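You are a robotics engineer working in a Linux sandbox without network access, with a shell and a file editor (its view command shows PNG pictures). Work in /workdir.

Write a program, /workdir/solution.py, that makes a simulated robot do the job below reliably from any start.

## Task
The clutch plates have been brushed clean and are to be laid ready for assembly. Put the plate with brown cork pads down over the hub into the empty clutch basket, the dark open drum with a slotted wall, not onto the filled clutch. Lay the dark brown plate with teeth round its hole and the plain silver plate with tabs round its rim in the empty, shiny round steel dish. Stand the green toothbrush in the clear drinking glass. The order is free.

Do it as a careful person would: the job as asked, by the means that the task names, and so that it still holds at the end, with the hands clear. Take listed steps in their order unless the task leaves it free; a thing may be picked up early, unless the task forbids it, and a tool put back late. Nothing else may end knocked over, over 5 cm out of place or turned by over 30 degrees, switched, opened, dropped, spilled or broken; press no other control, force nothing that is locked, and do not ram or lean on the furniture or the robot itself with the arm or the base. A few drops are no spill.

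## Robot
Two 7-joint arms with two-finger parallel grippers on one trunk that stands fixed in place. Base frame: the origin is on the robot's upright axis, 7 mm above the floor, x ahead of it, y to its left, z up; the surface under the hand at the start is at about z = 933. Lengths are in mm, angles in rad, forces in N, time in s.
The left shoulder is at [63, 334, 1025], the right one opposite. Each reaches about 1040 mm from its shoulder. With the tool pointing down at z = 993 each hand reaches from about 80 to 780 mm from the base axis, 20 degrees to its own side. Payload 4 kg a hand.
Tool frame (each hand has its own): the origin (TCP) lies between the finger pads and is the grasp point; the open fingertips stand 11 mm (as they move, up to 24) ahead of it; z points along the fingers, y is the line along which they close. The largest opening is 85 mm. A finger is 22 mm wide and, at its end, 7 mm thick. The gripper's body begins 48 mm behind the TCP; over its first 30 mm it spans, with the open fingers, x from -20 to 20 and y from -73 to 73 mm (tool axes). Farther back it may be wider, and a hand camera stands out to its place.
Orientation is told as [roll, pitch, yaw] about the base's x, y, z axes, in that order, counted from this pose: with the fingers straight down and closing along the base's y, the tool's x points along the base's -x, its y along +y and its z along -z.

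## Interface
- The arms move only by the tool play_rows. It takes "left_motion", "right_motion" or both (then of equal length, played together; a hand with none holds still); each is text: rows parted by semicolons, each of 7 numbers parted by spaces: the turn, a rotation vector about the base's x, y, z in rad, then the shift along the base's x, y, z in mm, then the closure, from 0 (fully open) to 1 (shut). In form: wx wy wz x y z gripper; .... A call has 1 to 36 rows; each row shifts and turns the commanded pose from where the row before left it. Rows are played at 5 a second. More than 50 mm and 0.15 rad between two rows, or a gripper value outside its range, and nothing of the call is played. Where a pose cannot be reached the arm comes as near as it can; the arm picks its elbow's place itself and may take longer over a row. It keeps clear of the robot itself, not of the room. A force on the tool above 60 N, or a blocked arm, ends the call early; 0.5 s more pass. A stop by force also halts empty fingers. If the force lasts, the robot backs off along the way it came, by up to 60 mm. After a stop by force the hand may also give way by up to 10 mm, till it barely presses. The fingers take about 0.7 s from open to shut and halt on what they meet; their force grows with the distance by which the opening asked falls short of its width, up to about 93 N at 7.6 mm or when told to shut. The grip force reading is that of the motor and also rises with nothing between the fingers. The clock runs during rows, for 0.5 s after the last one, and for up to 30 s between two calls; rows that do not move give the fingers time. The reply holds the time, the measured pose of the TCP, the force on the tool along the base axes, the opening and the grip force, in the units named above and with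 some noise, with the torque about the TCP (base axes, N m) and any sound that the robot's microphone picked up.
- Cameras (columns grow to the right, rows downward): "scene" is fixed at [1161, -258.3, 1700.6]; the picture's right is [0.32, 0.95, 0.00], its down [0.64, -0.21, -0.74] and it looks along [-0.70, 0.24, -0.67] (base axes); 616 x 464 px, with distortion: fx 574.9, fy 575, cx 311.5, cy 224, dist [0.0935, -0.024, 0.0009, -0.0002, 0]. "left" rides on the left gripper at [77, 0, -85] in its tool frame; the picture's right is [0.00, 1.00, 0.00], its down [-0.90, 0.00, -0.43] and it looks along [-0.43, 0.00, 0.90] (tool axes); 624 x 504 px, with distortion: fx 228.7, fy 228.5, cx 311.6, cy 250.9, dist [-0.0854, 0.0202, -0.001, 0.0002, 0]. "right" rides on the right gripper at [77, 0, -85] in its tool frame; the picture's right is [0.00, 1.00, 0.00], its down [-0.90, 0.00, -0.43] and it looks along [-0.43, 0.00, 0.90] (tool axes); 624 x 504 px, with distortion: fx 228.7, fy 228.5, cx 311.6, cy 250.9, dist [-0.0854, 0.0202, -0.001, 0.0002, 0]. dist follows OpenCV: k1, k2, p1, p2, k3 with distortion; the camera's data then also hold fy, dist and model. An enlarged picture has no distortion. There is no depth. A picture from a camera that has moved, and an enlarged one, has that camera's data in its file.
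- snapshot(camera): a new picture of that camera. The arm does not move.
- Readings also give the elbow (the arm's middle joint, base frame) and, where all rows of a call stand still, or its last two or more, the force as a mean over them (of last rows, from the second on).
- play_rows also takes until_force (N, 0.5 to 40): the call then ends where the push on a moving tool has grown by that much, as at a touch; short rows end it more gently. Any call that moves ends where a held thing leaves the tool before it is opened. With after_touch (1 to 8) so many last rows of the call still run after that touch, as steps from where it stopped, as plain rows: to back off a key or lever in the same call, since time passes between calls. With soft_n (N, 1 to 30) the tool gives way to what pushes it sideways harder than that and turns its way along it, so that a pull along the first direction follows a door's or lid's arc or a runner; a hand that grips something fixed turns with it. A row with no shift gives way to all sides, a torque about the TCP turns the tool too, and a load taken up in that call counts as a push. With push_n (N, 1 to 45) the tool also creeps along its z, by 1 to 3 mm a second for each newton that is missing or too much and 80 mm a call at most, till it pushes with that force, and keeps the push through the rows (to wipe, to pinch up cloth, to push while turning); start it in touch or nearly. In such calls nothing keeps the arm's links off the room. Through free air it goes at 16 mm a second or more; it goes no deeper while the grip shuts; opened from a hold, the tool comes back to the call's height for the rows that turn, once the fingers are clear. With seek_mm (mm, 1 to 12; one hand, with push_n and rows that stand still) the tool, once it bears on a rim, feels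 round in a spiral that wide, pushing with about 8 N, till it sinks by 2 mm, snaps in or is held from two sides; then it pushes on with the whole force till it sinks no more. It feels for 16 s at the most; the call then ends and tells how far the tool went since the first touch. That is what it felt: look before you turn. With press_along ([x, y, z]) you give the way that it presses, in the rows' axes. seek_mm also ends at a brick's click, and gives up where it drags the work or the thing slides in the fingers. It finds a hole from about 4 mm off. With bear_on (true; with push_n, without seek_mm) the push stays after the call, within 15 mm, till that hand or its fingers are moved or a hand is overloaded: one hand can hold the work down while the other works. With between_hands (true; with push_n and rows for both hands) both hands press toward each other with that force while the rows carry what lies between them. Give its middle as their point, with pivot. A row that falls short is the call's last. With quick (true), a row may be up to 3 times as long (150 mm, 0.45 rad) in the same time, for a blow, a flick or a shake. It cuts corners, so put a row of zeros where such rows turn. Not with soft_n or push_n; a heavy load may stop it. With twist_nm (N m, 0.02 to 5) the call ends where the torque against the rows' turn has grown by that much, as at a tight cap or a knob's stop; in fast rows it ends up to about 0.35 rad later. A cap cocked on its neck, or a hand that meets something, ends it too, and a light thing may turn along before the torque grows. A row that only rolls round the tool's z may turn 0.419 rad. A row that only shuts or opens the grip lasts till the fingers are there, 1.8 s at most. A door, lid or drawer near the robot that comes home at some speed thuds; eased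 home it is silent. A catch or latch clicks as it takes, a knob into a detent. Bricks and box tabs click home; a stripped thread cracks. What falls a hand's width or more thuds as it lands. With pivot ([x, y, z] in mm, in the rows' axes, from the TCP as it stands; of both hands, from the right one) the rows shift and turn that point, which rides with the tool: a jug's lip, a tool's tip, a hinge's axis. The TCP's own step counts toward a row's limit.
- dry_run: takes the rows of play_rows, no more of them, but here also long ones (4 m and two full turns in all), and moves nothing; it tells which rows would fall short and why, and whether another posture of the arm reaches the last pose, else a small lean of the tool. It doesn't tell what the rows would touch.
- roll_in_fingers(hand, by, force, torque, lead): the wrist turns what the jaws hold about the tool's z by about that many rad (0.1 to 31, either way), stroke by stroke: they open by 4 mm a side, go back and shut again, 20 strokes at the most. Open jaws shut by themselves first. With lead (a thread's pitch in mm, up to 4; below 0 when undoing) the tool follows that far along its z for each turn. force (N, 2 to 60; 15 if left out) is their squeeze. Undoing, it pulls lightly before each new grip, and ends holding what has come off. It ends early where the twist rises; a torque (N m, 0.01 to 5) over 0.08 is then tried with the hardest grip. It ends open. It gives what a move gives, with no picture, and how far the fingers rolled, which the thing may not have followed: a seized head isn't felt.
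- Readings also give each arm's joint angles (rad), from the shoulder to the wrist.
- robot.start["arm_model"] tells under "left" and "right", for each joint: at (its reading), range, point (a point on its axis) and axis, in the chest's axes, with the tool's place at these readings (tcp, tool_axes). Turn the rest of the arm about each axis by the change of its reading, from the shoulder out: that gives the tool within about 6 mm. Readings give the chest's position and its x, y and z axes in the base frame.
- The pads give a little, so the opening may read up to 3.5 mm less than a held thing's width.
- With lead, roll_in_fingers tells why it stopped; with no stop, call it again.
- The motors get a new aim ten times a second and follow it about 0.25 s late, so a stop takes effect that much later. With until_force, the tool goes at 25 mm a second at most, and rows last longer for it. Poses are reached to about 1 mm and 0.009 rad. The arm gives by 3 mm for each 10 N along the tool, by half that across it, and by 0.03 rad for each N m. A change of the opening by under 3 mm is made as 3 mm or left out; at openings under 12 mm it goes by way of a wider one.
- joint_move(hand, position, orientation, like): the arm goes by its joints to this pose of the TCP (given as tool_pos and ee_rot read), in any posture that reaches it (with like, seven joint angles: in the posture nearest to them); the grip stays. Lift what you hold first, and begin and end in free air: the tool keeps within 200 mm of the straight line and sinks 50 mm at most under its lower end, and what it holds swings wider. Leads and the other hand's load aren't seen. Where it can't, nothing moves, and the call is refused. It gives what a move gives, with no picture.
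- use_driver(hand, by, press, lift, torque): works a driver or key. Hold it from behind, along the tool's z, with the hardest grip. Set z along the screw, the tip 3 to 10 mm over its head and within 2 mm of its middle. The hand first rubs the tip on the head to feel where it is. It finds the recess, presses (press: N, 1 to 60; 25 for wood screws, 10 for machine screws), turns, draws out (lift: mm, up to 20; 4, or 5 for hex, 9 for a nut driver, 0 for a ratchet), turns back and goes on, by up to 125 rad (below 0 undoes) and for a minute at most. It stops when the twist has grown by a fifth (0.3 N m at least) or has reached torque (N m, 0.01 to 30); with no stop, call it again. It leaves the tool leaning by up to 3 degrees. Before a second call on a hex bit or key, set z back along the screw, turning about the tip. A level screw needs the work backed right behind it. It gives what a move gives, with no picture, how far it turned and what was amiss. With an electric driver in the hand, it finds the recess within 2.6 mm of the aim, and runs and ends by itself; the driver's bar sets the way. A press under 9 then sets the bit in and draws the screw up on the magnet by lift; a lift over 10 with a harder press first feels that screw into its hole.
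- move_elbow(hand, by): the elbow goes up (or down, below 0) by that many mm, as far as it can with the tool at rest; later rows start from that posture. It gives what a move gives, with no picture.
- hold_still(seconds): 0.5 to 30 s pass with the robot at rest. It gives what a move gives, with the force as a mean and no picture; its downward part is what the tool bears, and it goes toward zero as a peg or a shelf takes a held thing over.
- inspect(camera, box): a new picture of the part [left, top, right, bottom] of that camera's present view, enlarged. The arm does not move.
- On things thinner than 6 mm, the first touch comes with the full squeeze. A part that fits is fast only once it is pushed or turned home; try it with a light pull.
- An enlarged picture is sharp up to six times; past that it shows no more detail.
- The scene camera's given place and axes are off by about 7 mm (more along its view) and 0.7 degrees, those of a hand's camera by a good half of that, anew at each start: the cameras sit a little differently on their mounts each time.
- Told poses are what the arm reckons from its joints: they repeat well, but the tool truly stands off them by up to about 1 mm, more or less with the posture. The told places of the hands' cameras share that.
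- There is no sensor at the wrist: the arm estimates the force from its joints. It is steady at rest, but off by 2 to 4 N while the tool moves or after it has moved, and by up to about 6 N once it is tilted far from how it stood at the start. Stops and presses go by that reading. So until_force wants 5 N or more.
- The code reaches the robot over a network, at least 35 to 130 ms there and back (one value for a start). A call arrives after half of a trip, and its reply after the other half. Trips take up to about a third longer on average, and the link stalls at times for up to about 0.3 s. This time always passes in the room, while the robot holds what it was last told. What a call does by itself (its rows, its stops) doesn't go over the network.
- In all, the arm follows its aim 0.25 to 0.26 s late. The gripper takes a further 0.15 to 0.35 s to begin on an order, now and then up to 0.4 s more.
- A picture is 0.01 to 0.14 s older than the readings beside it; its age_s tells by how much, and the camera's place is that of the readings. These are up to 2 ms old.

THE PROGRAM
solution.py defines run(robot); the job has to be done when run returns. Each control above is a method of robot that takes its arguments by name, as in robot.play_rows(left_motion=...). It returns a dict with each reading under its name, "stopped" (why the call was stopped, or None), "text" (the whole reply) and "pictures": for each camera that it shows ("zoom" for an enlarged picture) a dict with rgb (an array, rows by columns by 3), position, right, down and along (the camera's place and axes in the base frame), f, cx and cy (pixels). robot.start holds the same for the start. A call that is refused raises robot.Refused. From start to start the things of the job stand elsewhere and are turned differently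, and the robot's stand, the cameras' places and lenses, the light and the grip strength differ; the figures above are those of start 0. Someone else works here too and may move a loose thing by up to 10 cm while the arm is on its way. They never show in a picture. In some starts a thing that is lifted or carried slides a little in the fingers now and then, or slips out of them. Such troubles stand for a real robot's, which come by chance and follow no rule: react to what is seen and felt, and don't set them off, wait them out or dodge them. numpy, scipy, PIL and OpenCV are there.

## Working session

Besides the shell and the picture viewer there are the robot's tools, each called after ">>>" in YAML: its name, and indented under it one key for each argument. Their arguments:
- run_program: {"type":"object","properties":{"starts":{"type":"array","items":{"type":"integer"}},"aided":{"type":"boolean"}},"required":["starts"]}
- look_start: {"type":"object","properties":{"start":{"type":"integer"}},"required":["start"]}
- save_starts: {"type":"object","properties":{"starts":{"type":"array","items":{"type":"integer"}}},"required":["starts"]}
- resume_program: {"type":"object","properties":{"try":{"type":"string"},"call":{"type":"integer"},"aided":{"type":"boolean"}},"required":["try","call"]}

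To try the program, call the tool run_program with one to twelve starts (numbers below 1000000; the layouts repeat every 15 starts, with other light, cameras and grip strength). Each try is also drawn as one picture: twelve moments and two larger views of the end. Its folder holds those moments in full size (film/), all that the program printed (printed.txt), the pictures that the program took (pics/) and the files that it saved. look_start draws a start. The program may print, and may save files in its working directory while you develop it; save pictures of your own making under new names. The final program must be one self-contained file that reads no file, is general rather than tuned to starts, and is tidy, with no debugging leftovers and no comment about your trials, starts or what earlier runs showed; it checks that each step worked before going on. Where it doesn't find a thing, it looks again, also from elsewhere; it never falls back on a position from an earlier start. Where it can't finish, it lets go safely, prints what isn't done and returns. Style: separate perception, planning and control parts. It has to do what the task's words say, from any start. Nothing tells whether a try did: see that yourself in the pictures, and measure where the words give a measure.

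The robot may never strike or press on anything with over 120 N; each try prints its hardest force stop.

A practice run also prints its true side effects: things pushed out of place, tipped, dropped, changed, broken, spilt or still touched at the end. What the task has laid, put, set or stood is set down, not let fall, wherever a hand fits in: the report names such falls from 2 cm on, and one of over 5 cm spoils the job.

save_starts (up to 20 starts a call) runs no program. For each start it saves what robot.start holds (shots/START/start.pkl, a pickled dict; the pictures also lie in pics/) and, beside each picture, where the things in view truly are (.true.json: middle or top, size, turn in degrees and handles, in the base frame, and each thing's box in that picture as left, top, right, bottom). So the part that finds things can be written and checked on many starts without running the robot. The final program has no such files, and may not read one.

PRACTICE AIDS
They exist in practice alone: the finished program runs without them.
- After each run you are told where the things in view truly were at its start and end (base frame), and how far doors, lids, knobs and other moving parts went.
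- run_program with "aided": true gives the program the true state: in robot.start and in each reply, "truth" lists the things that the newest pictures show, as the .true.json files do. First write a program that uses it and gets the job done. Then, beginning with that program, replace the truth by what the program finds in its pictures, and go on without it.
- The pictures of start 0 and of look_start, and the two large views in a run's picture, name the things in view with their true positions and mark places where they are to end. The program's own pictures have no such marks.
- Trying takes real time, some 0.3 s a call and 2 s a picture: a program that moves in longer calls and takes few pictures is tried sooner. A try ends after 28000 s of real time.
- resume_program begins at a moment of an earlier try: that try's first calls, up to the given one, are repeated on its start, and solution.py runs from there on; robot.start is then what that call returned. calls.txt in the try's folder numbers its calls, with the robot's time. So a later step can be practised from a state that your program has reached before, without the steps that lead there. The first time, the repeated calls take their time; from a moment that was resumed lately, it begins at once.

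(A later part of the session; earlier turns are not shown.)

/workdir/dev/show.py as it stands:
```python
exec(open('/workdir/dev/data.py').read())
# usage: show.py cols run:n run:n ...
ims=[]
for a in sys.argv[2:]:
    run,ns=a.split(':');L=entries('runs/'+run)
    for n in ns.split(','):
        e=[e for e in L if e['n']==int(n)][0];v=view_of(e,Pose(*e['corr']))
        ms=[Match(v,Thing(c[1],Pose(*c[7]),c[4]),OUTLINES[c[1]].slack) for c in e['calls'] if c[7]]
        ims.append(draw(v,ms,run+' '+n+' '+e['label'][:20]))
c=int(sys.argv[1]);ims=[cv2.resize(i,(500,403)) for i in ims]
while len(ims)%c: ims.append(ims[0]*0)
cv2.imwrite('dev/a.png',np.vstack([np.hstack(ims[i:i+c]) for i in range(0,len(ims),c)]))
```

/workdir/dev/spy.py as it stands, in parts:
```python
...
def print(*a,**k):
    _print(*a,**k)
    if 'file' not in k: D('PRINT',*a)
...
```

```bash
cd /workdir && cat src/b_perception.py
```

```text
# ======================================================================================
# Perception
# ======================================================================================


def arc(radius, height, start=0.0, end=360.0, spacing=2.0):
    """Edge points (x, y, z, direction) along a circle round the thing's axis."""
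    count = max(2, int(radius * (end - start) * DEG / spacing))
    angles = (start + (end - start) * (np.arange(count) + 0.5) / count) * DEG
    return np.c_[radius * heading(angles) + UP * height, angles + np.pi / 2]


def stroke(a, b, height, spacing=1.0):
    """Edge points along a level straight line."""
    along = np.subtract(b, a)
    points = np.linspace(a, b, 2 + int(norm(along) / spacing))
    return np.c_[points, np.tile((height, bearing(along)), (len(points), 1))]


def repeated(count, *edges):
    """Edges repeated evenly round the thing's axis."""
    edges = np.vstack(edges)
    return np.vstack([np.c_[edges[:, :3] @ turn(UP * angle).T, edges[:, 3] + angle]
                      for angle in np.arange(count) * 2 * np.pi / count])


def flanks(inner, outer, height, spacing=1.0):
    """The line between two (radius, degrees) points, and its mirror image in the x axis."""
    return np.vstack([stroke(*(radius * heading(side * angle * DEG)[:2]
                               for radius, angle in (inner, outer)), height, spacing)
                      for side in (-1, 1)])


def tabbed_ring(height):
    return [arc(29.1, height, spacing=1.5),
            repeated(6, arc(50, height, 9, 51), stroke((55.1, -6), (55.1, 6), height, 2),
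                     flanks((51, 7.45), (54.6, 7.75), height))]


def brush_sides(margin=0.0):
    """Edge points round the handle and the neck, this far outside them."""
    profile = np.array([(-94.5 - margin, -margin), (-94 - margin, 3), (-88, 5.7), (-80, 7),
                        (-65, 7.5), (-45, 6.5), (-28, 5.8), (-20, 6.5), (0, 6.7), (10, 5.8),
                        (20, 4.5), (30, 3.7), (45, 3), (58, 3.3), (64, 5.6)]) + (0, margin)
    return np.vstack([stroke(a * (1, side), b * (1, side), BRUSH_AXIS, 9)
                      for a, b in itertools.pairwise(profile) for side in (-1, 1)])


class Outline:
    """A thing's edges: rough ones to search for, and all of them to fit.

    period is the turn, in degrees, after which it looks the same; slack is how far, in mm,
    its edges may seem to lie off the model's; needs is the share of them that has to be found.
    """

    def __init__(self, rough, edges=None, period=0.0, slack=0.5, needs=0.62):
        self.edges = np.vstack(edges or rough)
        self.rough = np.vstack(rough)
        self.rough = self.rough[::1 + len(self.rough) // 100]
        self.period, self.slack, self.needs = period * DEG, slack, needs
        self.radius = norm(self.edges[:, :2]).max()
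        self.middle = UP * self.edges[:, 2].mean()


HUB_EDGES = np.vstack([arc(7, HUB_TOP, spacing=0.8), arc(14.2, HUB_TOP, spacing=1.0)])
OUTLINES = {
    CORK: Outline([arc(29.1, 2.6), arc(37.4, 2.6), arc(50, 2.6)],
                  tabbed_ring(2.6) + [repeated(12, arc(37.4, 3.2, 3, 27),
                                               flanks((39, 1.7), (47, 1.7), 3.2, 3))], 60),
    TABBED: Outline([arc(29.1, 1.6), arc(50, 1.6)], tabbed_ring(1.6), 60),
    TOOTHED: Outline([arc(26, 1.2), arc(50, 1.2)],
                     [arc(50, 1.2), repeated(24, arc(27.5, 1.2, 5, 10),
                                             flanks((25.2, 2.2), (26.6, 3.1), 1.2, 2))], 15),
    BASKET: Outline([HUB_EDGES, arc(52.6, WALL_TOP), arc(54.9, WALL_TOP)],
                    [HUB_EDGES,
                     repeated(6, arc(52.6, WALL_TOP, 11, 49), arc(54.9, WALL_TOP, 11, 49),
                              flanks((53.5, 9.05), (54, 9.05), WALL_TOP, 0.2))], 60),
    DISH: Outline([arc(74.3, 40.5)], slack=1.2, needs=0.86),
    GLASS: Outline([arc(39, 91), arc(36.7, 91)], slack=0.8, needs=0.88),
    BRUSH: Outline([brush_sides()], period=360, slack=2.5),
}


def middle_of(thing):
    return thing.pose.world(OUTLINES[thing.kind].middle)


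def sample(image, pixels):
    """The image's values at (column, row) places, given in one or two dimensions."""
    places = np.asarray(pixels, np.float32)
    values = cv2.remap(image, places.reshape(-1, places.shape[-2], 2), None, cv2.INTER_LINEAR)
    return values.reshape(places.shape[:-1] + image.shape[2:])


def camera_pose(picture):
    return Pose(picture["position"], np.stack([picture[k] for k in ("right", "down", "along")], 1))


class View:
    """An enlarged picture of a hand camera, with the part that the hand hides masked.

    correction is where the camera truly sits in its told frame; balls are in the base frame.
    """

    def __init__(self, picture, correction, balls):
        self.told = camera_pose(picture)
        self.pose = self.told @ correction
        self.focus, self.centre = picture["f"], np.array([picture["cx"], picture["cy"]])
        self.rgb = np.asarray(picture["rgb"], np.float32)
        self.tone = np.log(cv2.GaussianBlur(self.rgb, (0, 0), 1.0) + 15)
        self.slopes = [cv2.Sobel(self.tone, cv2.CV_32F, *order, scale=1 / 8)
                       for order in ((1, 0), (0, 1))]
        self.grain = max(0.002, np.percentile(abs(self.slopes[0].mean(2)), 40))
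        self.free = np.zeros(self.rgb.shape[:2], np.float32)
        self.free[4:-4, 4:-4] = 1
        self.hide(balls)

    def rays(self, pixels):
        flat = (np.asarray(pixels, float) - self.centre) / self.focus
        return unit(np.concatenate([flat, np.ones_like(flat[..., :1])], -1)) @ self.pose.R.T

    def hide(self, balls):
        height, width = self.free.shape
        rays = self.rays(np.stack(np.meshgrid(np.arange(3, width, 6), np.arange(3, height, 6)), -1))
        offsets, radii = balls[:, :3] - self.pose.p, np.maximum(balls[:, 3] + 2, 4.5)
        ahead = offsets @ self.pose.R[:, 2] > radii + 5
        cosines = np.sqrt(1 - (radii[ahead] / norm(offsets[ahead])) ** 2)
        clear = np.all(rays @ unit(offsets[ahead]).T < cosines, -1)
        self.free *= cv2.resize(clear.astype(np.float32), (width, height))

    def project(self, points, pose=None):
        q = (pose or self.pose).local(points)
        return self.centre + self.focus * q[..., :2] / np.maximum(q[..., 2:], 5.0)

    def shows(self, pixels):
        return sample(self.free, pixels) > 0.5

    def pixel_size(self, point):
        return max(self.pose.local(point)[2], 20.0) / self.focus

    def overhead(self, middle, half, cell):
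        """The tones and the free part on a level square round middle; rows go along y."""
        ticks = np.arange(-half, half + 1) * cell
        pixels = self.project(np.stack(np.meshgrid(ticks, ticks, [0.0]), -1)[:, :, 0] + middle)
        blur = max(0.3, 0.45 * cell / self.pixel_size(middle))
        free = cv2.erode(self.shows(pixels).astype(np.float32), np.ones((3, 3), np.uint8))
        return sample(cv2.GaussianBlur(self.tone, (0, 0), blur), pixels), free

    def edge_field(self, middle, half, cell):
        """On a level square: the cosine and sine of twice each edge's angle, and the free part."""
        tone, free = self.overhead(middle, half, cell)
        gx, gy = (cv2.Scharr(tone, cv2.CV_32F, *order, scale=1 / 32) for order in ((1, 0), (0, 1)))
        xx, yy, xy = (gx * gx).mean(2), (gy * gy).mean(2), (gx * gy).mean(2)
        power, across = xx + yy, heading(np.arctan2(2 * xy, xx - yy) / 2)[..., :2]
        cells = np.stack(np.meshgrid(*[np.arange(len(power))] * 2), -1)
        crest = power >= 0.85 * np.maximum(sample(power, cells + across),
                                           sample(power, cells - across))
        field = np.dstack([yy - xx, -2 * xy]) * (crest * free / (power + 0.015 ** 2))[..., None]
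        return np.dstack([1.3 * cv2.GaussianBlur(field, (0, 0), 0.7), free])

    def cast(self, points, level):
        """Where the points seem to lie on a level plane, and how enlarged."""
        zoom = (level - self.pose.p[2]) / (points[:, 2:] - self.pose.p[2])
        return (self.pose.p + (points - self.pose.p) * zoom)[:, :2], zoom

    def at_level(self, thing, level):
        """The thing at another height, and so scaled that it looks the same from here."""
        (place,), ((zoom,),) = self.cast(thing.p[None], level)
        return thing.at(Pose([*place, level], thing.pose.R), scale=thing.scale * zoom)


def grid(span, step):
    ticks = np.arange(-int(span / step), int(span / step) + 1) * step
    return np.stack(np.meshgrid(ticks, ticks), -1).reshape(-1, 2).astype(np.float32)


def leaning_poses(place):
    """Poses of a plate that leans on something, with its lower edge at this place's height."""
    return [Pose(place + UP * 50 * np.sin(lean * DEG), turn(heading(azimuth) * lean * DEG))
            for lean in range(8, 50, 8)
            for azimuth in np.linspace(0, 2 * np.pi, 4 + lean // 3, endpoint=False)]


def search_circles(view, guess, span, heights, poses=()):
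    """The likeliest places of a round thing within span of a guess.

    It is tried as the guess is tilted at all levels between two heights, and in the given poses.
    """
    outline = OUTLINES[guess.kind]
    cell = max(1.0, span / 89, 1.2 * view.pixel_size(guess.p))
    depths = view.pose.p[2] - outline.middle[2] - np.array(heights)
    steps = 1 + int(1.3 * abs(np.log(depths[0] / depths[1])) * outline.radius / cell)
    levels = np.linspace(*heights, 2 * steps + 1)[1::2]
    middle = np.append(guess.p[:2], np.mean(heights)) + outline.middle
    half = int((1.1 * span + outline.radius + np.ptp(heights) / 2 + 15) / cell)
    field, shifts = view.edge_field(middle, half, cell), grid(span, cell)
    points = outline.rough[:, :3] * guess.scale
    found = []
    for pose in [*(guess.pose.raised(level - guess.p[2]) for level in levels), *poses]:
        places, zoom = view.cast(pose.world(points), middle[2])
        along = view.cast(pose.world(points + heading(outline.rough[:, 3])), middle[2])[0] - places
        values = sample(field, np.float32((places - middle[:2]) / cell + half)[:, None]
                        + np.float32(zoom / cell)[:, None] * shifts)
        agreement = np.sum(values @ np.float32(heading(2 * bearing(along)))[..., None], 0)[:, 0]
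        score = agreement / np.maximum(values[..., 2].sum(0), 0.7 * len(points))
        for _ in range(3):
            peak = score.argmax()
            found.append((guess.at(pose.moved([*shifts[peak], 0])), score[peak]))
            score[norm(shifts - shifts[peak]) < span / 8 + 4] = 0
    best = []
    for thing, score in sorted(found, key=lambda entry: -entry[1]):
        if score > 0.2 and all(norm((thing.p - other.p)[:2]) > span / 8 + 4
                               or thing.pose.angle_to(other.pose) > 0.3 for other in best):
            best.append(thing)
    return best[:8 if poses else 4]


def light_bars(tone, cell):
    """From 0 to 1, where something as narrow as the brush is lighter or greener than its ground."""
    disc = cv2.getStructuringElement(cv2.MORPH_ELLIPSE, (int(11 / cell) * 2 + 1,) * 2)
    return np.clip(cv2.morphologyEx(tone[..., 1].copy(), cv2.MORPH_TOPHAT, disc) / 0.3 - 0.6, 0, 1)


def search_bar(view, guess, span, heights):
    """The brush within span mm and as many degrees of a guess, in a list that may be empty."""
    head = stroke((67, 0), (92, 0), 0, 3)
    beyond = repeated(2, stroke((98, 0), (118, 0), 0, 3))
    light, dark = np.vstack([brush_sides(-2.5), head]), np.vstack([brush_sides(2.5), beyond])
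    points = np.vstack([light, dark])[:, :2]
    weights = np.repeat([1 / len(light), -1 / len(dark)], [len(light), len(dark)])
    pose, sweep = guess.pose.raised(np.mean(heights) - guess.p[2]), min(span, 90)
    flips = (0, 180) if span > 12 else (0,)
    for cell, step in ((2.5, 3), (0.7, 0.5)):
        half = int((span + 125) / cell)
        tone, free = view.overhead(pose.p + UP * BRUSH_AXIS, half, cell)
        field = cv2.GaussianBlur(light_bars(tone, cell) - 0.5, (0, 0), 1.2 / cell) * free
        shifts, tries = grid(span, cell), []
        for yaw, flip in itertools.product(np.arange(-sweep, sweep, step), flips):
            R = turn(UP * (pose.yaw + (yaw + flip) * DEG))
            cells = np.float32(points @ R[:2, :2].T / cell + half)
            score = weights @ sample(field, cells[:, None] + shifts / cell)
            peak = score.argmax()
            shown = sample(free, cells + shifts[peak] / cell).mean()
            tries.append((score[peak], shown, Pose(pose.p + [*shifts[peak], 0], R)))
        score, shown, pose = max(tries, key=lambda entry: entry[0])
        span, sweep = 8, 4
    return [guess.at(pose)] if score / max(shown, 0.7) > 0.58 else []


def search(view, guess, span, heights, poses=()):
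    """Places that are worth a closer look, the best first."""
    if guess.kind == BRUSH:
        return search_bar(view, guess, span, heights)
    return search_circles(view, guess, span, heights, poses)


class Match:
    """A thing's model edges, each paired with the nearest clear edge in a view."""

    def __init__(self, view, thing, window, edges=None):
        outline = OUTLINES[thing.kind]
        edges = outline.edges if edges is None else edges
        self.view, self.thing = view, thing
        self.pixel = view.pixel_size(middle_of(thing))
        points = edges[:, :3] * thing.scale
        pixels = view.project(thing.pose.world(points))
        along = unit(view.project(thing.pose.world(points + heading(edges[:, 3]))) - pixels)
        normals = along[:, ::-1] * (1, -1)
        width = max(2.0, window / self.pixel)
        steps = np.arange(-int(3 * width), int(3 * width) + 1) / 2
        places = pixels[:, None] + steps[:, None] * normals[:, None]
        slopes = np.stack([sample(slope, places) for slope in view.slopes], -1)
        across, beside = (np.sqrt(np.mean(np.einsum("nscd,nd->nsc", slopes, way) ** 2, -1))
                          for way in (normals, along))
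        crest = (across == ndimage.maximum_filter1d(across, 5)) & (across > 2.2 * beside)
        crest &= (across > 3 * view.grain) & view.shows(places)
        crest[:, [0, -1]] = False
        pick = np.argmax(crest * np.sqrt(across) * np.exp(-(steps / width) ** 2), 1)
        self.shown = view.shows(pixels)
        self.offsets = np.where(crest.any(1), steps[pick] * self.pixel, np.inf)
        used = self.shown & np.isfinite(self.offsets)
        self.points, self.normals = edges[used, :3], normals[used]
        self.pixels = places[np.arange(len(pick)), pick][used]
        self.borne_out = used & (abs(self.offsets) <= max(outline.slack, 1.2 * self.pixel))
        self.support = self.borne_out.sum() / max(self.shown.sum(), 0.2 * len(edges))
        self.closeness = np.mean(used * np.exp(-(self.offsets / max(1.0, outline.slack)) ** 2))

    def misses(self, thing, camera=None):
        """How far, in mm, the edges of the thing so placed lie from those in the view."""
        pixels = self.view.project(thing.pose.world(self.points * thing.scale), camera)
        return np.sum((pixels - self.pixels) * self.normals, 1) * self.pixel


def freedom(shift=20.0, rise=20.0, yaw=0.3, tilt=0.0, scale=0.0, mount=(0.0, 0.0)):
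    """How far a fit may be expected to change each figure; 0 holds it."""
    return np.array([shift, shift, rise, tilt, tilt, yaw, scale, *np.repeat(mount, 3)])


def adjust(thing, matches, free, tolerance):
    """Place the thing (and the camera on its mount) to fit the matches in the least squares."""
    loose = free > 0
    loose[5] &= OUTLINES[thing.kind].period > 0

    def changed(x):
        change = np.zeros(len(free))
        change[loose] = x * free[loose]
        pose = Pose(thing.p + change[:3], turn(change[3:6]) @ thing.pose.R)
        return (thing.at(pose, scale=thing.scale * np.exp(change[6])),
                Pose(change[7:10], turn(change[10:])))

    def misses(x):
        placed, mount = changed(x)
        return np.concatenate([match.misses(placed, match.view.pose @ mount) for match in matches])

    def residuals(x):
        miss = misses(x)
        return np.r_[np.sign(miss) * tolerance * np.sqrt(np.log1p((miss / tolerance) ** 2)), 3 * x]

    best = least_squares(residuals, np.zeros(loose.sum()), method="lm", ftol=1e-4).x
    return *changed(best), np.percentile(np.append(abs(misses(best)), 0), 80)


def fit(view, thing, free, windows=(1.5, 0.8, 0.5)):
    """Draw the model onto the view's edges, within ever narrower windows."""
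    for window in windows:
        window = max(window, OUTLINES[thing.kind].slack)
        thing = adjust(thing, [Match(view, thing, window)], free, window / 2)[0]
    return Match(view, thing, OUTLINES[thing.kind].slack)


def best_turn(view, thing, yaws):
    """The thing turned about its own axis by whichever of these angles the view bears out best."""
    turned = [thing.at(thing.pose @ Pose(np.zeros(3), turn(UP * yaw))) for yaw in yaws]
    return max(turned, key=lambda other: Match(view, other, 1.2).closeness)


def turned_like(match, other):
    """The same match, with the thing turned by whole periods to lie nearest to another."""
    thing, outline = match.thing, OUTLINES[other.kind]
    spin = turn_vector(thing.pose.R.T @ other.pose.R)[2]
    whole = Pose(np.zeros(3), turn(UP * (spin - wrap(spin, outline.period))))
    return Match(match.view, thing.at(thing.pose @ whole), outline.slack)


def shows_green(match):
    """Whether a good part of the brush's handle is green."""
    pixels = match.view.project(match.thing.pose.world(brush_sides(-3)[:, :3]))
    red, green, blue = sample(match.view.tone, pixels).T
    return np.mean(match.view.shows(pixels) & (green - np.maximum(red, blue) > 0.2)) > 0.1


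def ring_tones(match, radii, height):
    """The tones on circles round a thing's axis, where they show."""
    points = np.vstack([arc(radius, height)[:, :3] for radius in radii]) * match.thing.scale
    pixels = match.view.project(match.thing.pose.world(points))
    return sample(match.view.tone, pixels)[match.view.shows(pixels)]


def has_cork(match):
    """Whether the outer part of a tabbed ring is much browner than its inner part."""
    outer, inner = ring_tones(match, (40, 43, 46), 3), ring_tones(match, (31.5, 34.5), 3)
    if min(len(outer), len(inner)) < 10:
        return False
    return np.median(outer[:, 0] - outer[:, 2]) - np.median(inner[:, 0] - inner[:, 2]) > 0.2


def is_filled(match):
    """Whether a light plate covers a basket's well, which is dark when it is empty."""
    well, rim = ring_tones(match, (36, 40, 44), WALL_TOP), ring_tones(match, (53.7,), WALL_TOP)
    if min(len(well), len(rim)) < 10:
        return False
    return np.median(well) > np.median(rim) - 0.2


def refine(view, thing):
    """Fit a thing that has been placed roughly and whose turn is not known yet."""
    outline = OUTLINES[thing.kind]
    if thing.kind == BRUSH:
        return Match(view, thing, outline.slack)
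    free = freedom(tilt=0.15 * thing.askew)
    for window in (3.0, 1.5):
        thing = adjust(thing, [Match(view, thing, window, outline.rough)], free, window / 2)[0]
    if outline.period:
        thing = best_turn(view, thing, np.arange(-outline.period, outline.period, 3 * DEG) / 2)
    return fit(view, thing, free)


def is_sound(match, shown=0.6):
    """Whether the view shows enough of the thing, and this thing rather than a like one."""
    thing = match.thing
    if match.support < OUTLINES[thing.kind].needs or match.shown.mean() < shown:
        return False
    if thing.kind == BRUSH:
        return thing.askew or shows_green(match)
    return thing.kind not in (CORK, TABBED) or has_cork(match) == (thing.kind == CORK)


def recognise(view, guess, span, heights, shown=0.6, poses=()):
    """The thing's best match near a guess, or None."""
    best = None
    for thing in search(view, guess, span, heights, poses):
        match = refine(view, thing)
        if is_sound(match, shown) and not (best and best.support > match.support):
            best = match
        if best and best.support > 0.85:
            break
    return best


def identify(view, lead):
    """The match of a lead in a closer view; None if it is nothing, or the filled clutch."""
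    match = recognise(view, lead, 15, lead.p[2] + np.array([-15, 15]), shown=0.75)
    basket = match if lead.kind == BASKET else None
    if match and lead.kind in PLATES:
        place = match.thing.p
        basket = recognise(view, Thing(BASKET, Pose(place)), 30, place[2] + np.array([-50, 0]))
    return None if basket and is_filled(basket) else match


def follow(view, plate):
    """Fit a plate that may have shifted, turned or tilted a little, or return None."""
    free = freedom(shift=5, rise=3, tilt=0.1)
    match = fit(view, plate, free)
    for tilt in itertools.product((0, -0.2, 0.2), repeat=2):
        if match.support > 0.85:
            break
        start = plate.at(plate.pose.turned([*tilt, 0], plate.p))
        start = fit(view, start, freedom(yaw=0, tilt=0.2), (8, 5, 3, 1.5)).thing
        other = fit(view, best_turn(view, start, np.arange(-24, 25, 1.5) * DEG), free)
        match = max(match, other, key=lambda m: m.support)
    return match if is_sound(match, 0.25) else None


def follow_goal(view, goal):
    """Confirm a goal under the hand from the little that shows of it, or return None."""
    edges = HUB_EDGES if goal.kind == BASKET else None
    for window in (4.0, 2.0, 1.2):
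        goal = adjust(goal, [Match(view, goal, window, edges)], freedom(2, 0, 0), window / 2)[0]
    match = Match(view, goal, 1.2, edges)
    return match if match.support > 0.55 else None


def find_block(view, plate, level):
    """The block under a raised plate: the rectangle round it that is lightest against its rim."""
    half, cell = 55, 2.5
    tone, free = view.overhead(plate.p, half, cell)
    places = np.stack(np.meshgrid(*[np.arange(-half, half + 1)] * 2), -1)
    free *= norm(places) * cell > OUTLINES[plate.kind].radius * plate.scale + 3
    reaches = np.arange(8, 44)
    x0, x1, y0, y1 = np.ix_(half - reaches, half + reaches, half - reaches, half + reaches)
    best = []
    for yaw in np.arange(0, 90, 2) * DEG:
        cells = places @ turn(UP * yaw)[:2, :2].T + half
        slope_y, slope_x = np.gradient(sample(tone.mean(2), cells))
        left, right, low, high = (
            np.cumsum((np.clip(slope / 0.06, 0, 1) - 0.5) * sample(free, cells), axis)
            for slope, axis in ((slope_x, 0), (-slope_x, 0), (slope_y, 1), (-slope_y, 1)))
        score = (left[y1, x0] - left[y0, x0] + right[y1, x1] - right[y0, x1]
                 + low[y0, x1] - low[y0, x0] + high[y1, x1] - high[y1, x0])
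        sides = reaches[list(np.unravel_index(score.argmax(), score.shape))] * cell
        best.append((score.max(), yaw, *sides))
    _, yaw, left, right, low, high = max(best)
    pose = Pose(np.append(plate.p[:2], level), turn(UP * yaw))
    pose @= Pose([(right - left) / 2, (high - low) / 2, 0])
    return pose, ((left + right) / 2 + 1, (low + high) / 2 + 1, plate.p[2] - level)


def stands_in(views, glass):
    """Whether all views show the light bar of the brush on one line that leans in the glass."""
    distances = []
    for view in views:
        pixel = view.pixel_size(glass.p + UP * 90)
        bars = ndimage.binary_opening(light_bars(view.tone, pixel) > 0.3, iterations=int(2 / pixel))
        distances.append(np.float32(ndimage.distance_transform_edt(~bars) * pixel))
    along = np.arange(20, 150, 4)[:, None]
    leans = np.arange(15, 46, 2)[:, None, None] * DEG
    best = 0.0
    for azimuth, skew, offset in itertools.product(np.arange(0, 360, 4) * DEG,
                                                   (-0.5, -0.25, 0, 0.25, 0.5), (14, 22)):
        foot = glass.p + (UP * GLASS_FLOOR - heading(azimuth + skew) * offset) * glass.scale
        points = foot + along * (heading(azimuth) * np.sin(leans) + UP * np.cos(leans))
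        light = [view.shows(view.project(points)) & (sample(distance, view.project(points)) < 3)
                 for view, distance in zip(views, distances)]
        best = max(best, np.mean(light, (0, 2)).max())
    return best
```

```bash
cd /workdir && grep -n "" runs/013_start13/debug.txt | cut -c1-170 | sed -n 14,75p
```

```text
14: 58.5 #31   recognis [sight] sup 1.00 vis 1.00 steel  696,88,936 t0 s1.013 E 0.1,0.4,0.7 y0 T0
15: 61.2 #33   recognis [sight] sup 1.00 vis 1.00 tabbed 466,289,989 t0 s1.000 E -0.6,0.4,3.8 y-1 T0
16: 62.8 #35  block [490.7 309.1 936.8] 2 [68.5 74.8 52.9] [([497.0, 299.0, 961.0], -87.0)]
17: 67.7 #37   recognis [look_again] sup 1.00 vis 0.77 tabbed 466,288,989 t0 s1.000 E -0.8,-0.1,4.0 y-0 T0
18: 70.5 #39   recognis [look_again] sup 1.00 vis 0.71 tabbed 465,289,988 t0 s1.001 E -1.1,0.2,2.8 y-0 T0
19: 79.3 #46  touch left pitch 30 tabbed 466,289,985 t0 s1.023 E -0.2,0.6,-0.4 y-0 T0
20: 80.9 #48   recognis [look_again] sup 1.00 vis 0.66 tabbed 457,289,985 t0 s1.023 E -0.0,0.2,-0.4 y0 T0
21: 86.7 #54   recognis [look_again] sup 1.00 vis 0.66 tabbed 449,289,985 t0 s1.023 E -0.2,0.1,-0.3 y-0 T0
22: 92.5 #60   recognis [look_again] sup 1.00 vis 0.66 tabbed 441,289,985 t0 s1.024 E 0.2,0.2,-0.6 y-0 T0
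23: 97.5 #64  drawn depth 9.7 tabbed 441,289,985 t0 s1.023 E 0.1,0.2,-0.4 y-0 T0 margin [np.float64(8.7)]
24:101.2 #67   follow [check_load] sup 1.00 vis 0.56 tabbed 441,292,998 t4 s1.023 E -0.0,0.0,-0.4 y0 T4
25:101.2 #67 picked gap 22.1 force 18.6
26:103.6 #68   ! play_rows stopped in row 7 (left hand): the held thing left the tool; the comman []
27:103.6 #68 PRINT tabbed plate: stopped in row 7 (left hand): the held thing left the tool
28:105.2 #69 let go tabbed 564,229,1007 t0 s1.023 E 52.6,-29.8,21.4 y3 T0
29:110.1 #72   recognis [sight] sup 1.00 vis 1.00 steel  696,88,937 t0 s1.012 E 0.3,0.6,1.0 y0 T0
30:112.3 #74   recognis [sight] NONE tabbed 564,229,1007 t0 s1.023 E 52.6,-29.8,21.4 y3 T0
31:114.2 #77   recognis [scan] sup 0.99 vis 1.00 tabbed 512,259,984 t1 s1.023 E 0.3,0.8,-1.3 y0 T0
32:120.8 #79   recognis [sight] sup 1.00 vis 1.00 tabbed 511,259,985 t1 s1.023 E -0.1,0.2,-0.7 y0 T0
33:122.3 #81  block [499.3 263.8 936.8] 2 [ 63.5 101.   48.4] [([497.0, 299.0, 961.0], -87.0)]
34:125.3 #83   recognis [look_again] sup 0.99 vis 0.77 tabbed 511,259,984 t0 s1.023 E -0.4,0.1,-1.3 y0 T0
35:128.2 #85   recognis [look_again] sup 0.99 vis 0.71 tabbed 511,258,985 t0 s1.020 E -0.4,-0.1,-0.5 y0 T0
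36:132.7 #89  touch left pitch 30 tabbed 511,259,985 t0 s1.018 E -0.4,0.0,-0.2 y0 T0
37:134.3 #91   recognis [look_again] sup 0.99 vis 0.68 tabbed 511,267,985 t0 s1.018 E -0.8,-0.0,-0.2 y-0 T0
38:140.1 #97   recognis [look_again] sup 0.99 vis 0.68 tabbed 510,277,985 t0 s1.018 E -0.3,-0.0,-0.1 y0 T0
39:146.0 #103   recognis [look_again] sup 0.97 vis 0.68 tabbed 510,287,985 t0 s1.019 E -0.6,0.0,-0.3 y-0 T0
40:151.6 #109   recognis [look_again] sup 0.92 vis 0.67 tabbed 509,296,985 t0 s1.018 E -0.1,-0.5,-0.3 y-0 T0
41:157.1 #115   recognis [look_again] sup 0.93 vis 0.67 tabbed 509,304,985 t0 s1.017 E -0.2,-0.2,-0.3 y0 T0
42:162.8 #121   recognis [look_again] sup 0.93 vis 0.67 tabbed 509,313,985 t0 s1.016 E -1.0,-0.4,-0.1 y-0 T0
43:168.6 #127   recognis [look_again] sup 0.95 vis 0.67 tabbed 508,322,986 t0 s1.017 E -0.6,-0.3,0.1 y-0 T0
44:174.4 #133   recognis [look_again] sup 0.95 vis 0.68 tabbed 508,331,985 t0 s1.019 E -0.9,-0.4,-0.3 y0 T0
45:180.2 #139   recognis [look_again] sup 0.95 vis 0.68 tabbed 508,341,985 t1 s1.018 E -0.8,-0.5,-0.0 y-0 T0
46:185.6 #145   recognis [look_again] sup 0.95 vis 0.68 tabbed 508,348,985 t1 s1.019 E -0.9,-0.1,-0.1 y-0 T0
47:190.6 #149  drawn depth 7.2 tabbed 508,348,985 t0 s1.020 E -0.9,-0.1,-0.2 y-0 T0 margin [np.float64(15.8)]
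48:194.6 #151   ! play_rows stopped in row 7 (left hand): the held thing left the tool; the comman []
49:194.6 #151 PRINT tabbed plate: stopped in row 7 (left hand): the held thing left the tool
50:196.2 #152 let go tabbed 508,349,1004 t0 s1.020 E 1.9,-0.9,18.4 y2 T0
51:201.3 #155   recognis [sight] sup 1.00 vis 1.00 steel  696,88,936 t0 s1.013 E 0.0,0.6,0.9 y0 T0
52:203.9 #157   recognis [sight] sup 0.98 vis 1.00 tabbed 506,349,985 t2 s1.020 E -0.5,-0.3,-0.2 y-0 T0
53:205.4 #159  block [494.8 320.1 936.8] 4 [62.2 79.8 49. ] [([497.0, 299.0, 961.0], -87.0)]
54:210.1 #161   recognis [look_again] sup 1.00 vis 0.73 tabbed 506,350,985 t1 s1.020 E -0.5,0.1,-0.4 y-0 T0
55:213.1 #163   recognis [look_again] sup 0.97 vis 0.71 tabbed 506,349,985 t0 s1.019 E -0.6,-0.1,-0.4 y-0 T0
56:217.9 #167  touch left pitch 30 tabbed 506,349,985 t0 s1.017 E -0.5,-0.1,-0.1 y-0 T0
57:219.5 #169   recognis [look_again] sup 0.98 vis 0.65 tabbed 515,352,986 t1 s1.017 E -0.6,0.4,0.1 y0 T0
58:225.6 #175   recognis [look_again] sup 0.98 vis 0.65 tabbed 526,354,985 t1 s1.019 E -1.0,-0.3,-0.4 y-0 T0
59:231.3 #181   recognis [look_again] NONE tabbed 535,355,985 t0 s1.016 E -22.9,-30.7,16.9 y14 T38
60:231.3 #181 PRINT tabbed plate: the tabbed plate has moved
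61:236.4 #184   recognis [sight] sup 1.00 vis 1.00 steel  696,88,936 t0 s1.013 E 0.2,0.4,0.9 y0 T0
62:239.3 #186   recognis [sight] NONE tabbed 506,349,985 t0 s1.020 E -57.5,57.7,329.8 y16 T0
63:295.1 #215   recognis [scan] sup 0.71 vis 1.00 tabbed 963,69,959 t1 s1.020 E 399.9,-222.9,303.8 y14 T0
64:295.1 #215   recognis [scan] sup 0.86 vis 1.00 clutch 962,70,936 t0 s1.000 E 427.5,-50.6,0.3 y11 T0
65:295.1 #215   filled
66:310.6 #220   recognis [scan] sup 0.87 vis 1.00 tabbed 995,-23,974 t49 s1.020 E 431.8,-315.7,318.1 y-8 T0
67:317.5 #222   recognis [sight] sup 0.90 vis 0.99 tabbed 977,-36,1002 t53 s1.020 E 413.9,-328.1,346.9 y-3 T0
68:317.5 #222 PRINT tabbed plate: there is no room to grip the tabbed plate
69:322.4 #225   recognis [sight] sup 1.00 vis 1.00 steel  696,88,936 t0 s1.014 E 0.3,0.5,0.8 y0 T0
70:324.8 #227   recognis [sight] sup 0.94 vis 1.00 tabbed 975,-21,1007 t54 s1.020 E 411.6,-313.0,351.1 y13 T0
71:324.8 #227 PRINT tabbed plate: there is no room to grip the tabbed plate
72:329.3 #230   recognis [sight] sup 1.00 vis 1.00 steel  696,88,936 t0 s1.013 E 0.4,0.5,0.7 y0 T0
73:331.9 #232   recognis [sight] sup 1.00 vis 1.00 toothe 473,-81,980 t0 s1.000 E -0.1,0.2,-0.3 y-0 T0
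74:333.4 #234  block [473.9 -81.8 936.8] 2 [81.  46.  43.9] [([474.0, -82.0, 959.0], 3.0)]
75:337.8 #236   recognis [look_again] sup 1.00 vis 0.75 toothe 473,-81,980 t0 s1.000 E -0.5,0.1,-0.5 y-0 T0
```

```bash
cd /workdir && python3 dev/show.py 3 013_start13:67,145,157,163,175,181 && sed -n 64,70p runs/013_start13/calls.txt | cut -c1-400; sed -n 148,153p runs/013_start13/calls.txt | cut -c1-400; grep -h "left the tool" runs/01*/debug.txt | grep PRINT | cut -c1-100
```

```text
64 97.5 s play_rows
65 99.2 s play_rows
66 101.2 s play_rows
67 101.2 s inspect
68 103.6 s play_rows
69 105.2 s play_rows
70 106.8 s play_rows
148 188.4 s play_rows
149 190.6 s play_rows
150 192.5 s play_rows
151 194.6 s play_rows
152 196.2 s play_rows
153 197.8 s play_rows
111.5 #63 PRINT toothed plate: stopped in row 3 (left hand): the held thing left the tool; the comma
135.9 #77 PRINT toothed plate: stopped in row 3 (left hand): the held thing left the tool; the comma
158.9 #91 PRINT toothed plate: stopped in row 2 (left hand): the held thing left the tool; the comma
 88.0 #45 PRINT tabbed plate: stopped in row 9 (left hand): the held thing left the tool; the comman
168.3 #99 PRINT toothed plate: stopped in row 9 (left hand): the held thing left the tool; the comma
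111.5 #61 PRINT toothed plate: stopped in row 1 (left hand): the held thing left the tool; the comma
135.2 #75 PRINT toothed plate: stopped in row 1 (left hand): the held thing left the tool; the comma
159.4 #89 PRINT toothed plate: stopped in row 2 (left hand): the held thing left the tool; the comma
183.3 #103 PRINT toothed plate: stopped in row 3 (left hand): the held thing left the tool; the comm
207.3 #117 PRINT toothed plate: stopped in row 1 (left hand): the held thing left the tool; the comm
524.4 #285 PRINT toothbrush: stopped in row 9 (left hand): the held thing left the tool; the command
550.2 #300 PRINT toothed plate: stopped in row 1 (left hand): the held thing left the tool; the comm
601.1 #330 PRINT toothed plate: stopped in row 3 (left hand): the held thing left the tool; the comm
626.8 #347 PRINT toothed plate: stopped in row 5 (left hand): the held thing left the tool; the comm
654.1 #364 PRINT toothed plate: stopped in row 1 (left hand): the held thing left the tool; the comm
718.4 #400 PRINT toothbrush: stopped in row 6 (left hand): the held thing left the tool; the command
786.7 #435 PRINT toothbrush: stopped in row 7 (left hand): the held thing left the tool; the command
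817.7 #452 PRINT toothbrush: stopped in row 18 (left hand): the held thing left the tool; the comman
868.6 #485 PRINT Not done: the toothed plate is not in the steel dish (stopped in row 1 (left hand):
114.0 #62 PRINT toothed plate: stopped in row 3 (left hand): the held thing left the tool; the comma
169.4 #95 PRINT toothed plate: stopped in row 14 (left hand): the held thing left the tool; the comm
231.0 #134 PRINT cork plate: stopped in row 5 (right hand): the held thing left the tool; the comman
259.4 #151 PRINT cork plate: stopped in row 17 (right hand): the held thing left the tool; the comma
 89.4 #42 PRINT tabbed plate: stopped in row 5 (left hand): the held thing left the tool; the comman
720.4 #387 PRINT toothbrush: stopped in row 11 (left hand): the held thing left the tool; the comman
120.9 #78 PRINT tabbed plate: stopped in row 7 (left hand): the held thing left the tool
201.0 #149 PRINT cork plate: stopped in row 7 (left hand): the held thing left the tool
235.1 #172 PRINT cork plate: stopped in row 4 (left hand): the held thing left the tool
103.6 #68 PRINT tabbed plate: stopped in row 7 (left hand): the held thing left the tool
194.6 #151 PRINT tabbed plate: stopped in row 7 (left hand): the held thing left the tool
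 93.6 #56 PRINT tabbed plate: stopped in row 7 (left hand): the held thing left the tool
265.4 #190 PRINT cork plate: stopped in row 5 (left hand): the held thing left the tool
```

View /workdir/dev/a.png

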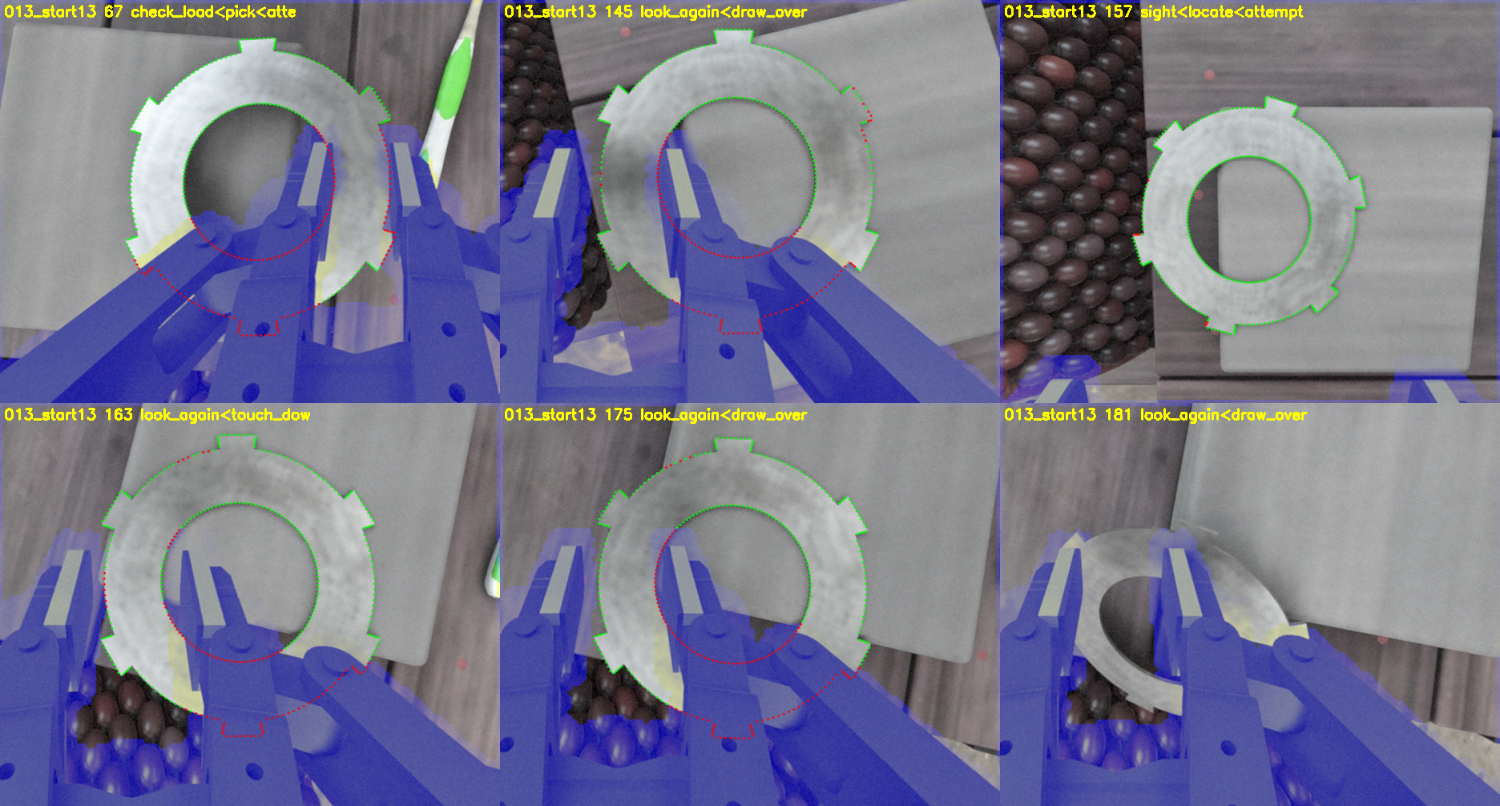

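```bash
cd /workdir && cat > solution.py <<'EOF'
def run(robot):
    def show(r):
        z=robot.inspect(camera='left',box=[150,100,470,400])
        t=[(o['centre'],o['tilt'],o['foot_top_z']) for o in z['truth'] if 'tabbed' in o['name']]
        print(r['clock'],r['left_tool_pos'],r['left_finger_gap'],r['left_finger_force'],r['left_force'],str(r['stopped'])[:60],t)
    show(robot.start)
    for i in range(6):
        show(robot.play_rows(left_motion='0 0 0 0 0 3 %.4f'%(1-17.3/85)))
EOF
grep -B3 -A3 "left the tool" runs/013_start2/debug.txt runs/012_start4/debug.txt -h | cut -c1-150 | head -40
```

```text
 79.4 #44   recognis [look_again] sup 0.99 vis 0.67 tabbed 641,215,991 t0 s1.025 E 0.2,0.5,-0.1 y0 T0
 85.5 #50   recognis [look_again] sup 1.00 vis 0.67 tabbed 630,215,991 t0 s1.025 E -0.4,1.0,-0.1 y0 T0
 90.5 #54  drawn depth 7.1 tabbed 630,215,991 t0 s1.026 E -0.4,1.0,-0.1 y0 T0 margin [np.float64(14.8)]
 93.6 #56   ! play_rows stopped in row 7 (left hand): the held thing left the tool; the comman []
 93.6 #56 PRINT tabbed plate: stopped in row 7 (left hand): the held thing left the tool
 95.2 #57 let go tabbed 630,216,1010 t0 s1.026 E -0.6,0.4,18.2 y0 T0
100.5 #60   recognis [sight] sup 1.00 vis 1.00 steel  865,-2,943 t0 s1.016 E 0.8,0.3,1.2 y-0 T0
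103.3 #62   recognis [sight] sup 1.00 vis 1.00 tabbed 630,215,991 t1 s1.026 E -0.5,-0.3,-0.9 y1 T0
--
260.0 #186  touch left pitch 45 cork p 820,205,942 t0 s1.014 E -0.9,0.4,0.0 y-0 T0
263.2 #189   follow [check_load] sup 0.87 vis 0.60 cork p 820,204,951 t2 s1.014 E -0.9,0.7,1.9 y2 T1
263.2 #189 picked gap 20.8 force 44.9
265.4 #190   ! play_rows stopped in row 5 (left hand): the held thing left the tool; the comman []
265.4 #190 PRINT cork plate: stopped in row 5 (left hand): the held thing left the tool
267.0 #191 let go cork p 817,182,1012 t0 s1.014 E -2.6,-16.9,70.5 y6 T0
272.2 #194   recognis [sight] sup 0.99 vis 1.00 clutch 706,41,943 t0 s0.993 E -0.7,-0.2,1.4 y1 T0
274.3 #196   recognis [sight] sup 1.00 vis 1.00 cork p 819,199,941 t0 s1.014 E -0.2,0.4,-0.8 y-0 T0
--
106.1 #66   recognis [look_again] sup 1.00 vis 0.67 tabbed 494,337,985 t0 s1.020 E 0.4,-0.2,0.5 y0 T0
112.0 #72   recognis [look_again] sup 1.00 vis 0.67 tabbed 485,337,985 t0 s1.021 E 0.3,0.1,0.5 y-0 T0
117.2 #76  drawn depth 7.2 tabbed 485,337,985 t0 s1.022 E 0.3,0.2,0.4 y-0 T0 margin [np.float64(15.8)]
120.9 #78   ! play_rows stopped in row 7 (left hand): the held thing left the tool; the comman []
120.9 #78 PRINT tabbed plate: stopped in row 7 (left hand): the held thing left the tool
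122.3 #79 let go tabbed 485,337,1001 t0 s1.022 E -0.7,-0.8,16.4 y-1 T0
127.8 #82   recognis [sight] sup 1.00 vis 1.00 steel  735,139,935 t0 s1.015 E -0.0,0.2,0.7 y0 T0
130.6 #84   recognis [sight] sup 1.00 vis 1.00 tabbed 486,338,984 t1 s1.022 E 0.0,0.2,-0.3 y0 T0
```

>>> resume_program:
  try: "013_start13"
  call: 150
  aided: true

```text
start 13: the program ran to its end; ended at 198 s after 13 calls; force stops 0; side effects: none; picture: runs/014_start13/film.png
truly, at the start (base frame, mm): cork-lined clutch plate middle [741.0, 270.0, 938.0], turned 135.0 degrees; clutch basket top [535.0, 121.0, 939.0], turned -87.0 degrees; toothed clutch plate middle [474.0, -82.0, 982.0], turned -87.0 degrees; steel parts dish middle [696.0, 88.0, 957.0], turned -87.0 degrees; tabbed clutch plate middle [467.0, 289.0, 987.0], turned -87.0 degrees; green toothbrush middle [355.0, 227.0, 944.0], turned -100.0 degrees; tumbler middle [514.0, -385.0, 982.0], turned 88.0 degrees; wood offcut middle [474.0, -82.0, 959.0], turned 3.0 degrees; wood offcut middle [497.0, 299.0, 961.0], turned -87.0 degrees; empty clutch basket middle [535.0, 121.0, 962.0], turned -87.0 degrees
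truly, at the end (base frame, mm): cork-lined clutch plate middle [741.0, 270.0, 938.0], turned 135.0 degrees; clutch basket top [535.0, 121.0, 939.0], turned -87.0 degrees; toothed clutch plate middle [474.0, -82.0, 982.0], turned -87.0 degrees; steel parts dish middle [696.0, 88.0, 957.0], turned -87.0 degrees; tabbed clutch plate middle [507.0, 349.0, 987.0], turned -73.0 degrees; green toothbrush middle [355.0, 227.0, 944.0], turned -100.0 degrees; tumbler middle [514.0, -385.0, 982.0], turned 88.0 degrees; wood offcut middle [497.0, 299.0, 961.0], turned -87.0 degrees; empty clutch basket middle [535.0, 121.0, 962.0], turned -87.0 degrees; carburettor body middle [939.0, 348.0, 966.0], turned -109.0 degrees
192.5 [508.1, 389.2, 1005.1] 22.1 19.3 [-1.3, 0.7, 0.3] None [([507.0, 349.0, 987.0], 0, [986.0, 988.0])]
193.4 [508.9, 388.6, 1007.6] 22.1 18.0 [-1.0, 0.5, -1.6] None [([507.0, 349.0, 989.0], 1, [987.0, 991.0])]
194.3 [508.9, 388.7, 1010.7] 22.1 18.4 [-0.4, 0.7, -2.2] None [([507.0, 349.0, 992.0], 1, [990.0, 994.0])]
195.2 [508.9, 388.7, 1013.4] 22.1 17.8 [-0.6, 0.3, -3.8] None [([507.0, 349.0, 995.0], 1, [993.0, 997.0])]
196.0 [508.6, 388.9, 1016.6] 22.1 18.3 [-0.5, 1.0, -3.9] None [([507.0, 349.0, 998.0], 1, [996.0, 1000.0])]
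197.3 [508.9, 389.2, 1020.1] 16.8 0.0 [-0.4, 1.2, -2.3] stopped in row 1 (left hand): the held thing left the tool;  [([507.0, 349.0, 987.0], 0, [986.0, 988.0])]
198.2 [508.8, 389.3, 1023.3] 16.8 0.0 [-0.2, 0.6, -2.1] None [([507.0, 349.0, 987.0], 0, [986.0, 988.0])]
```

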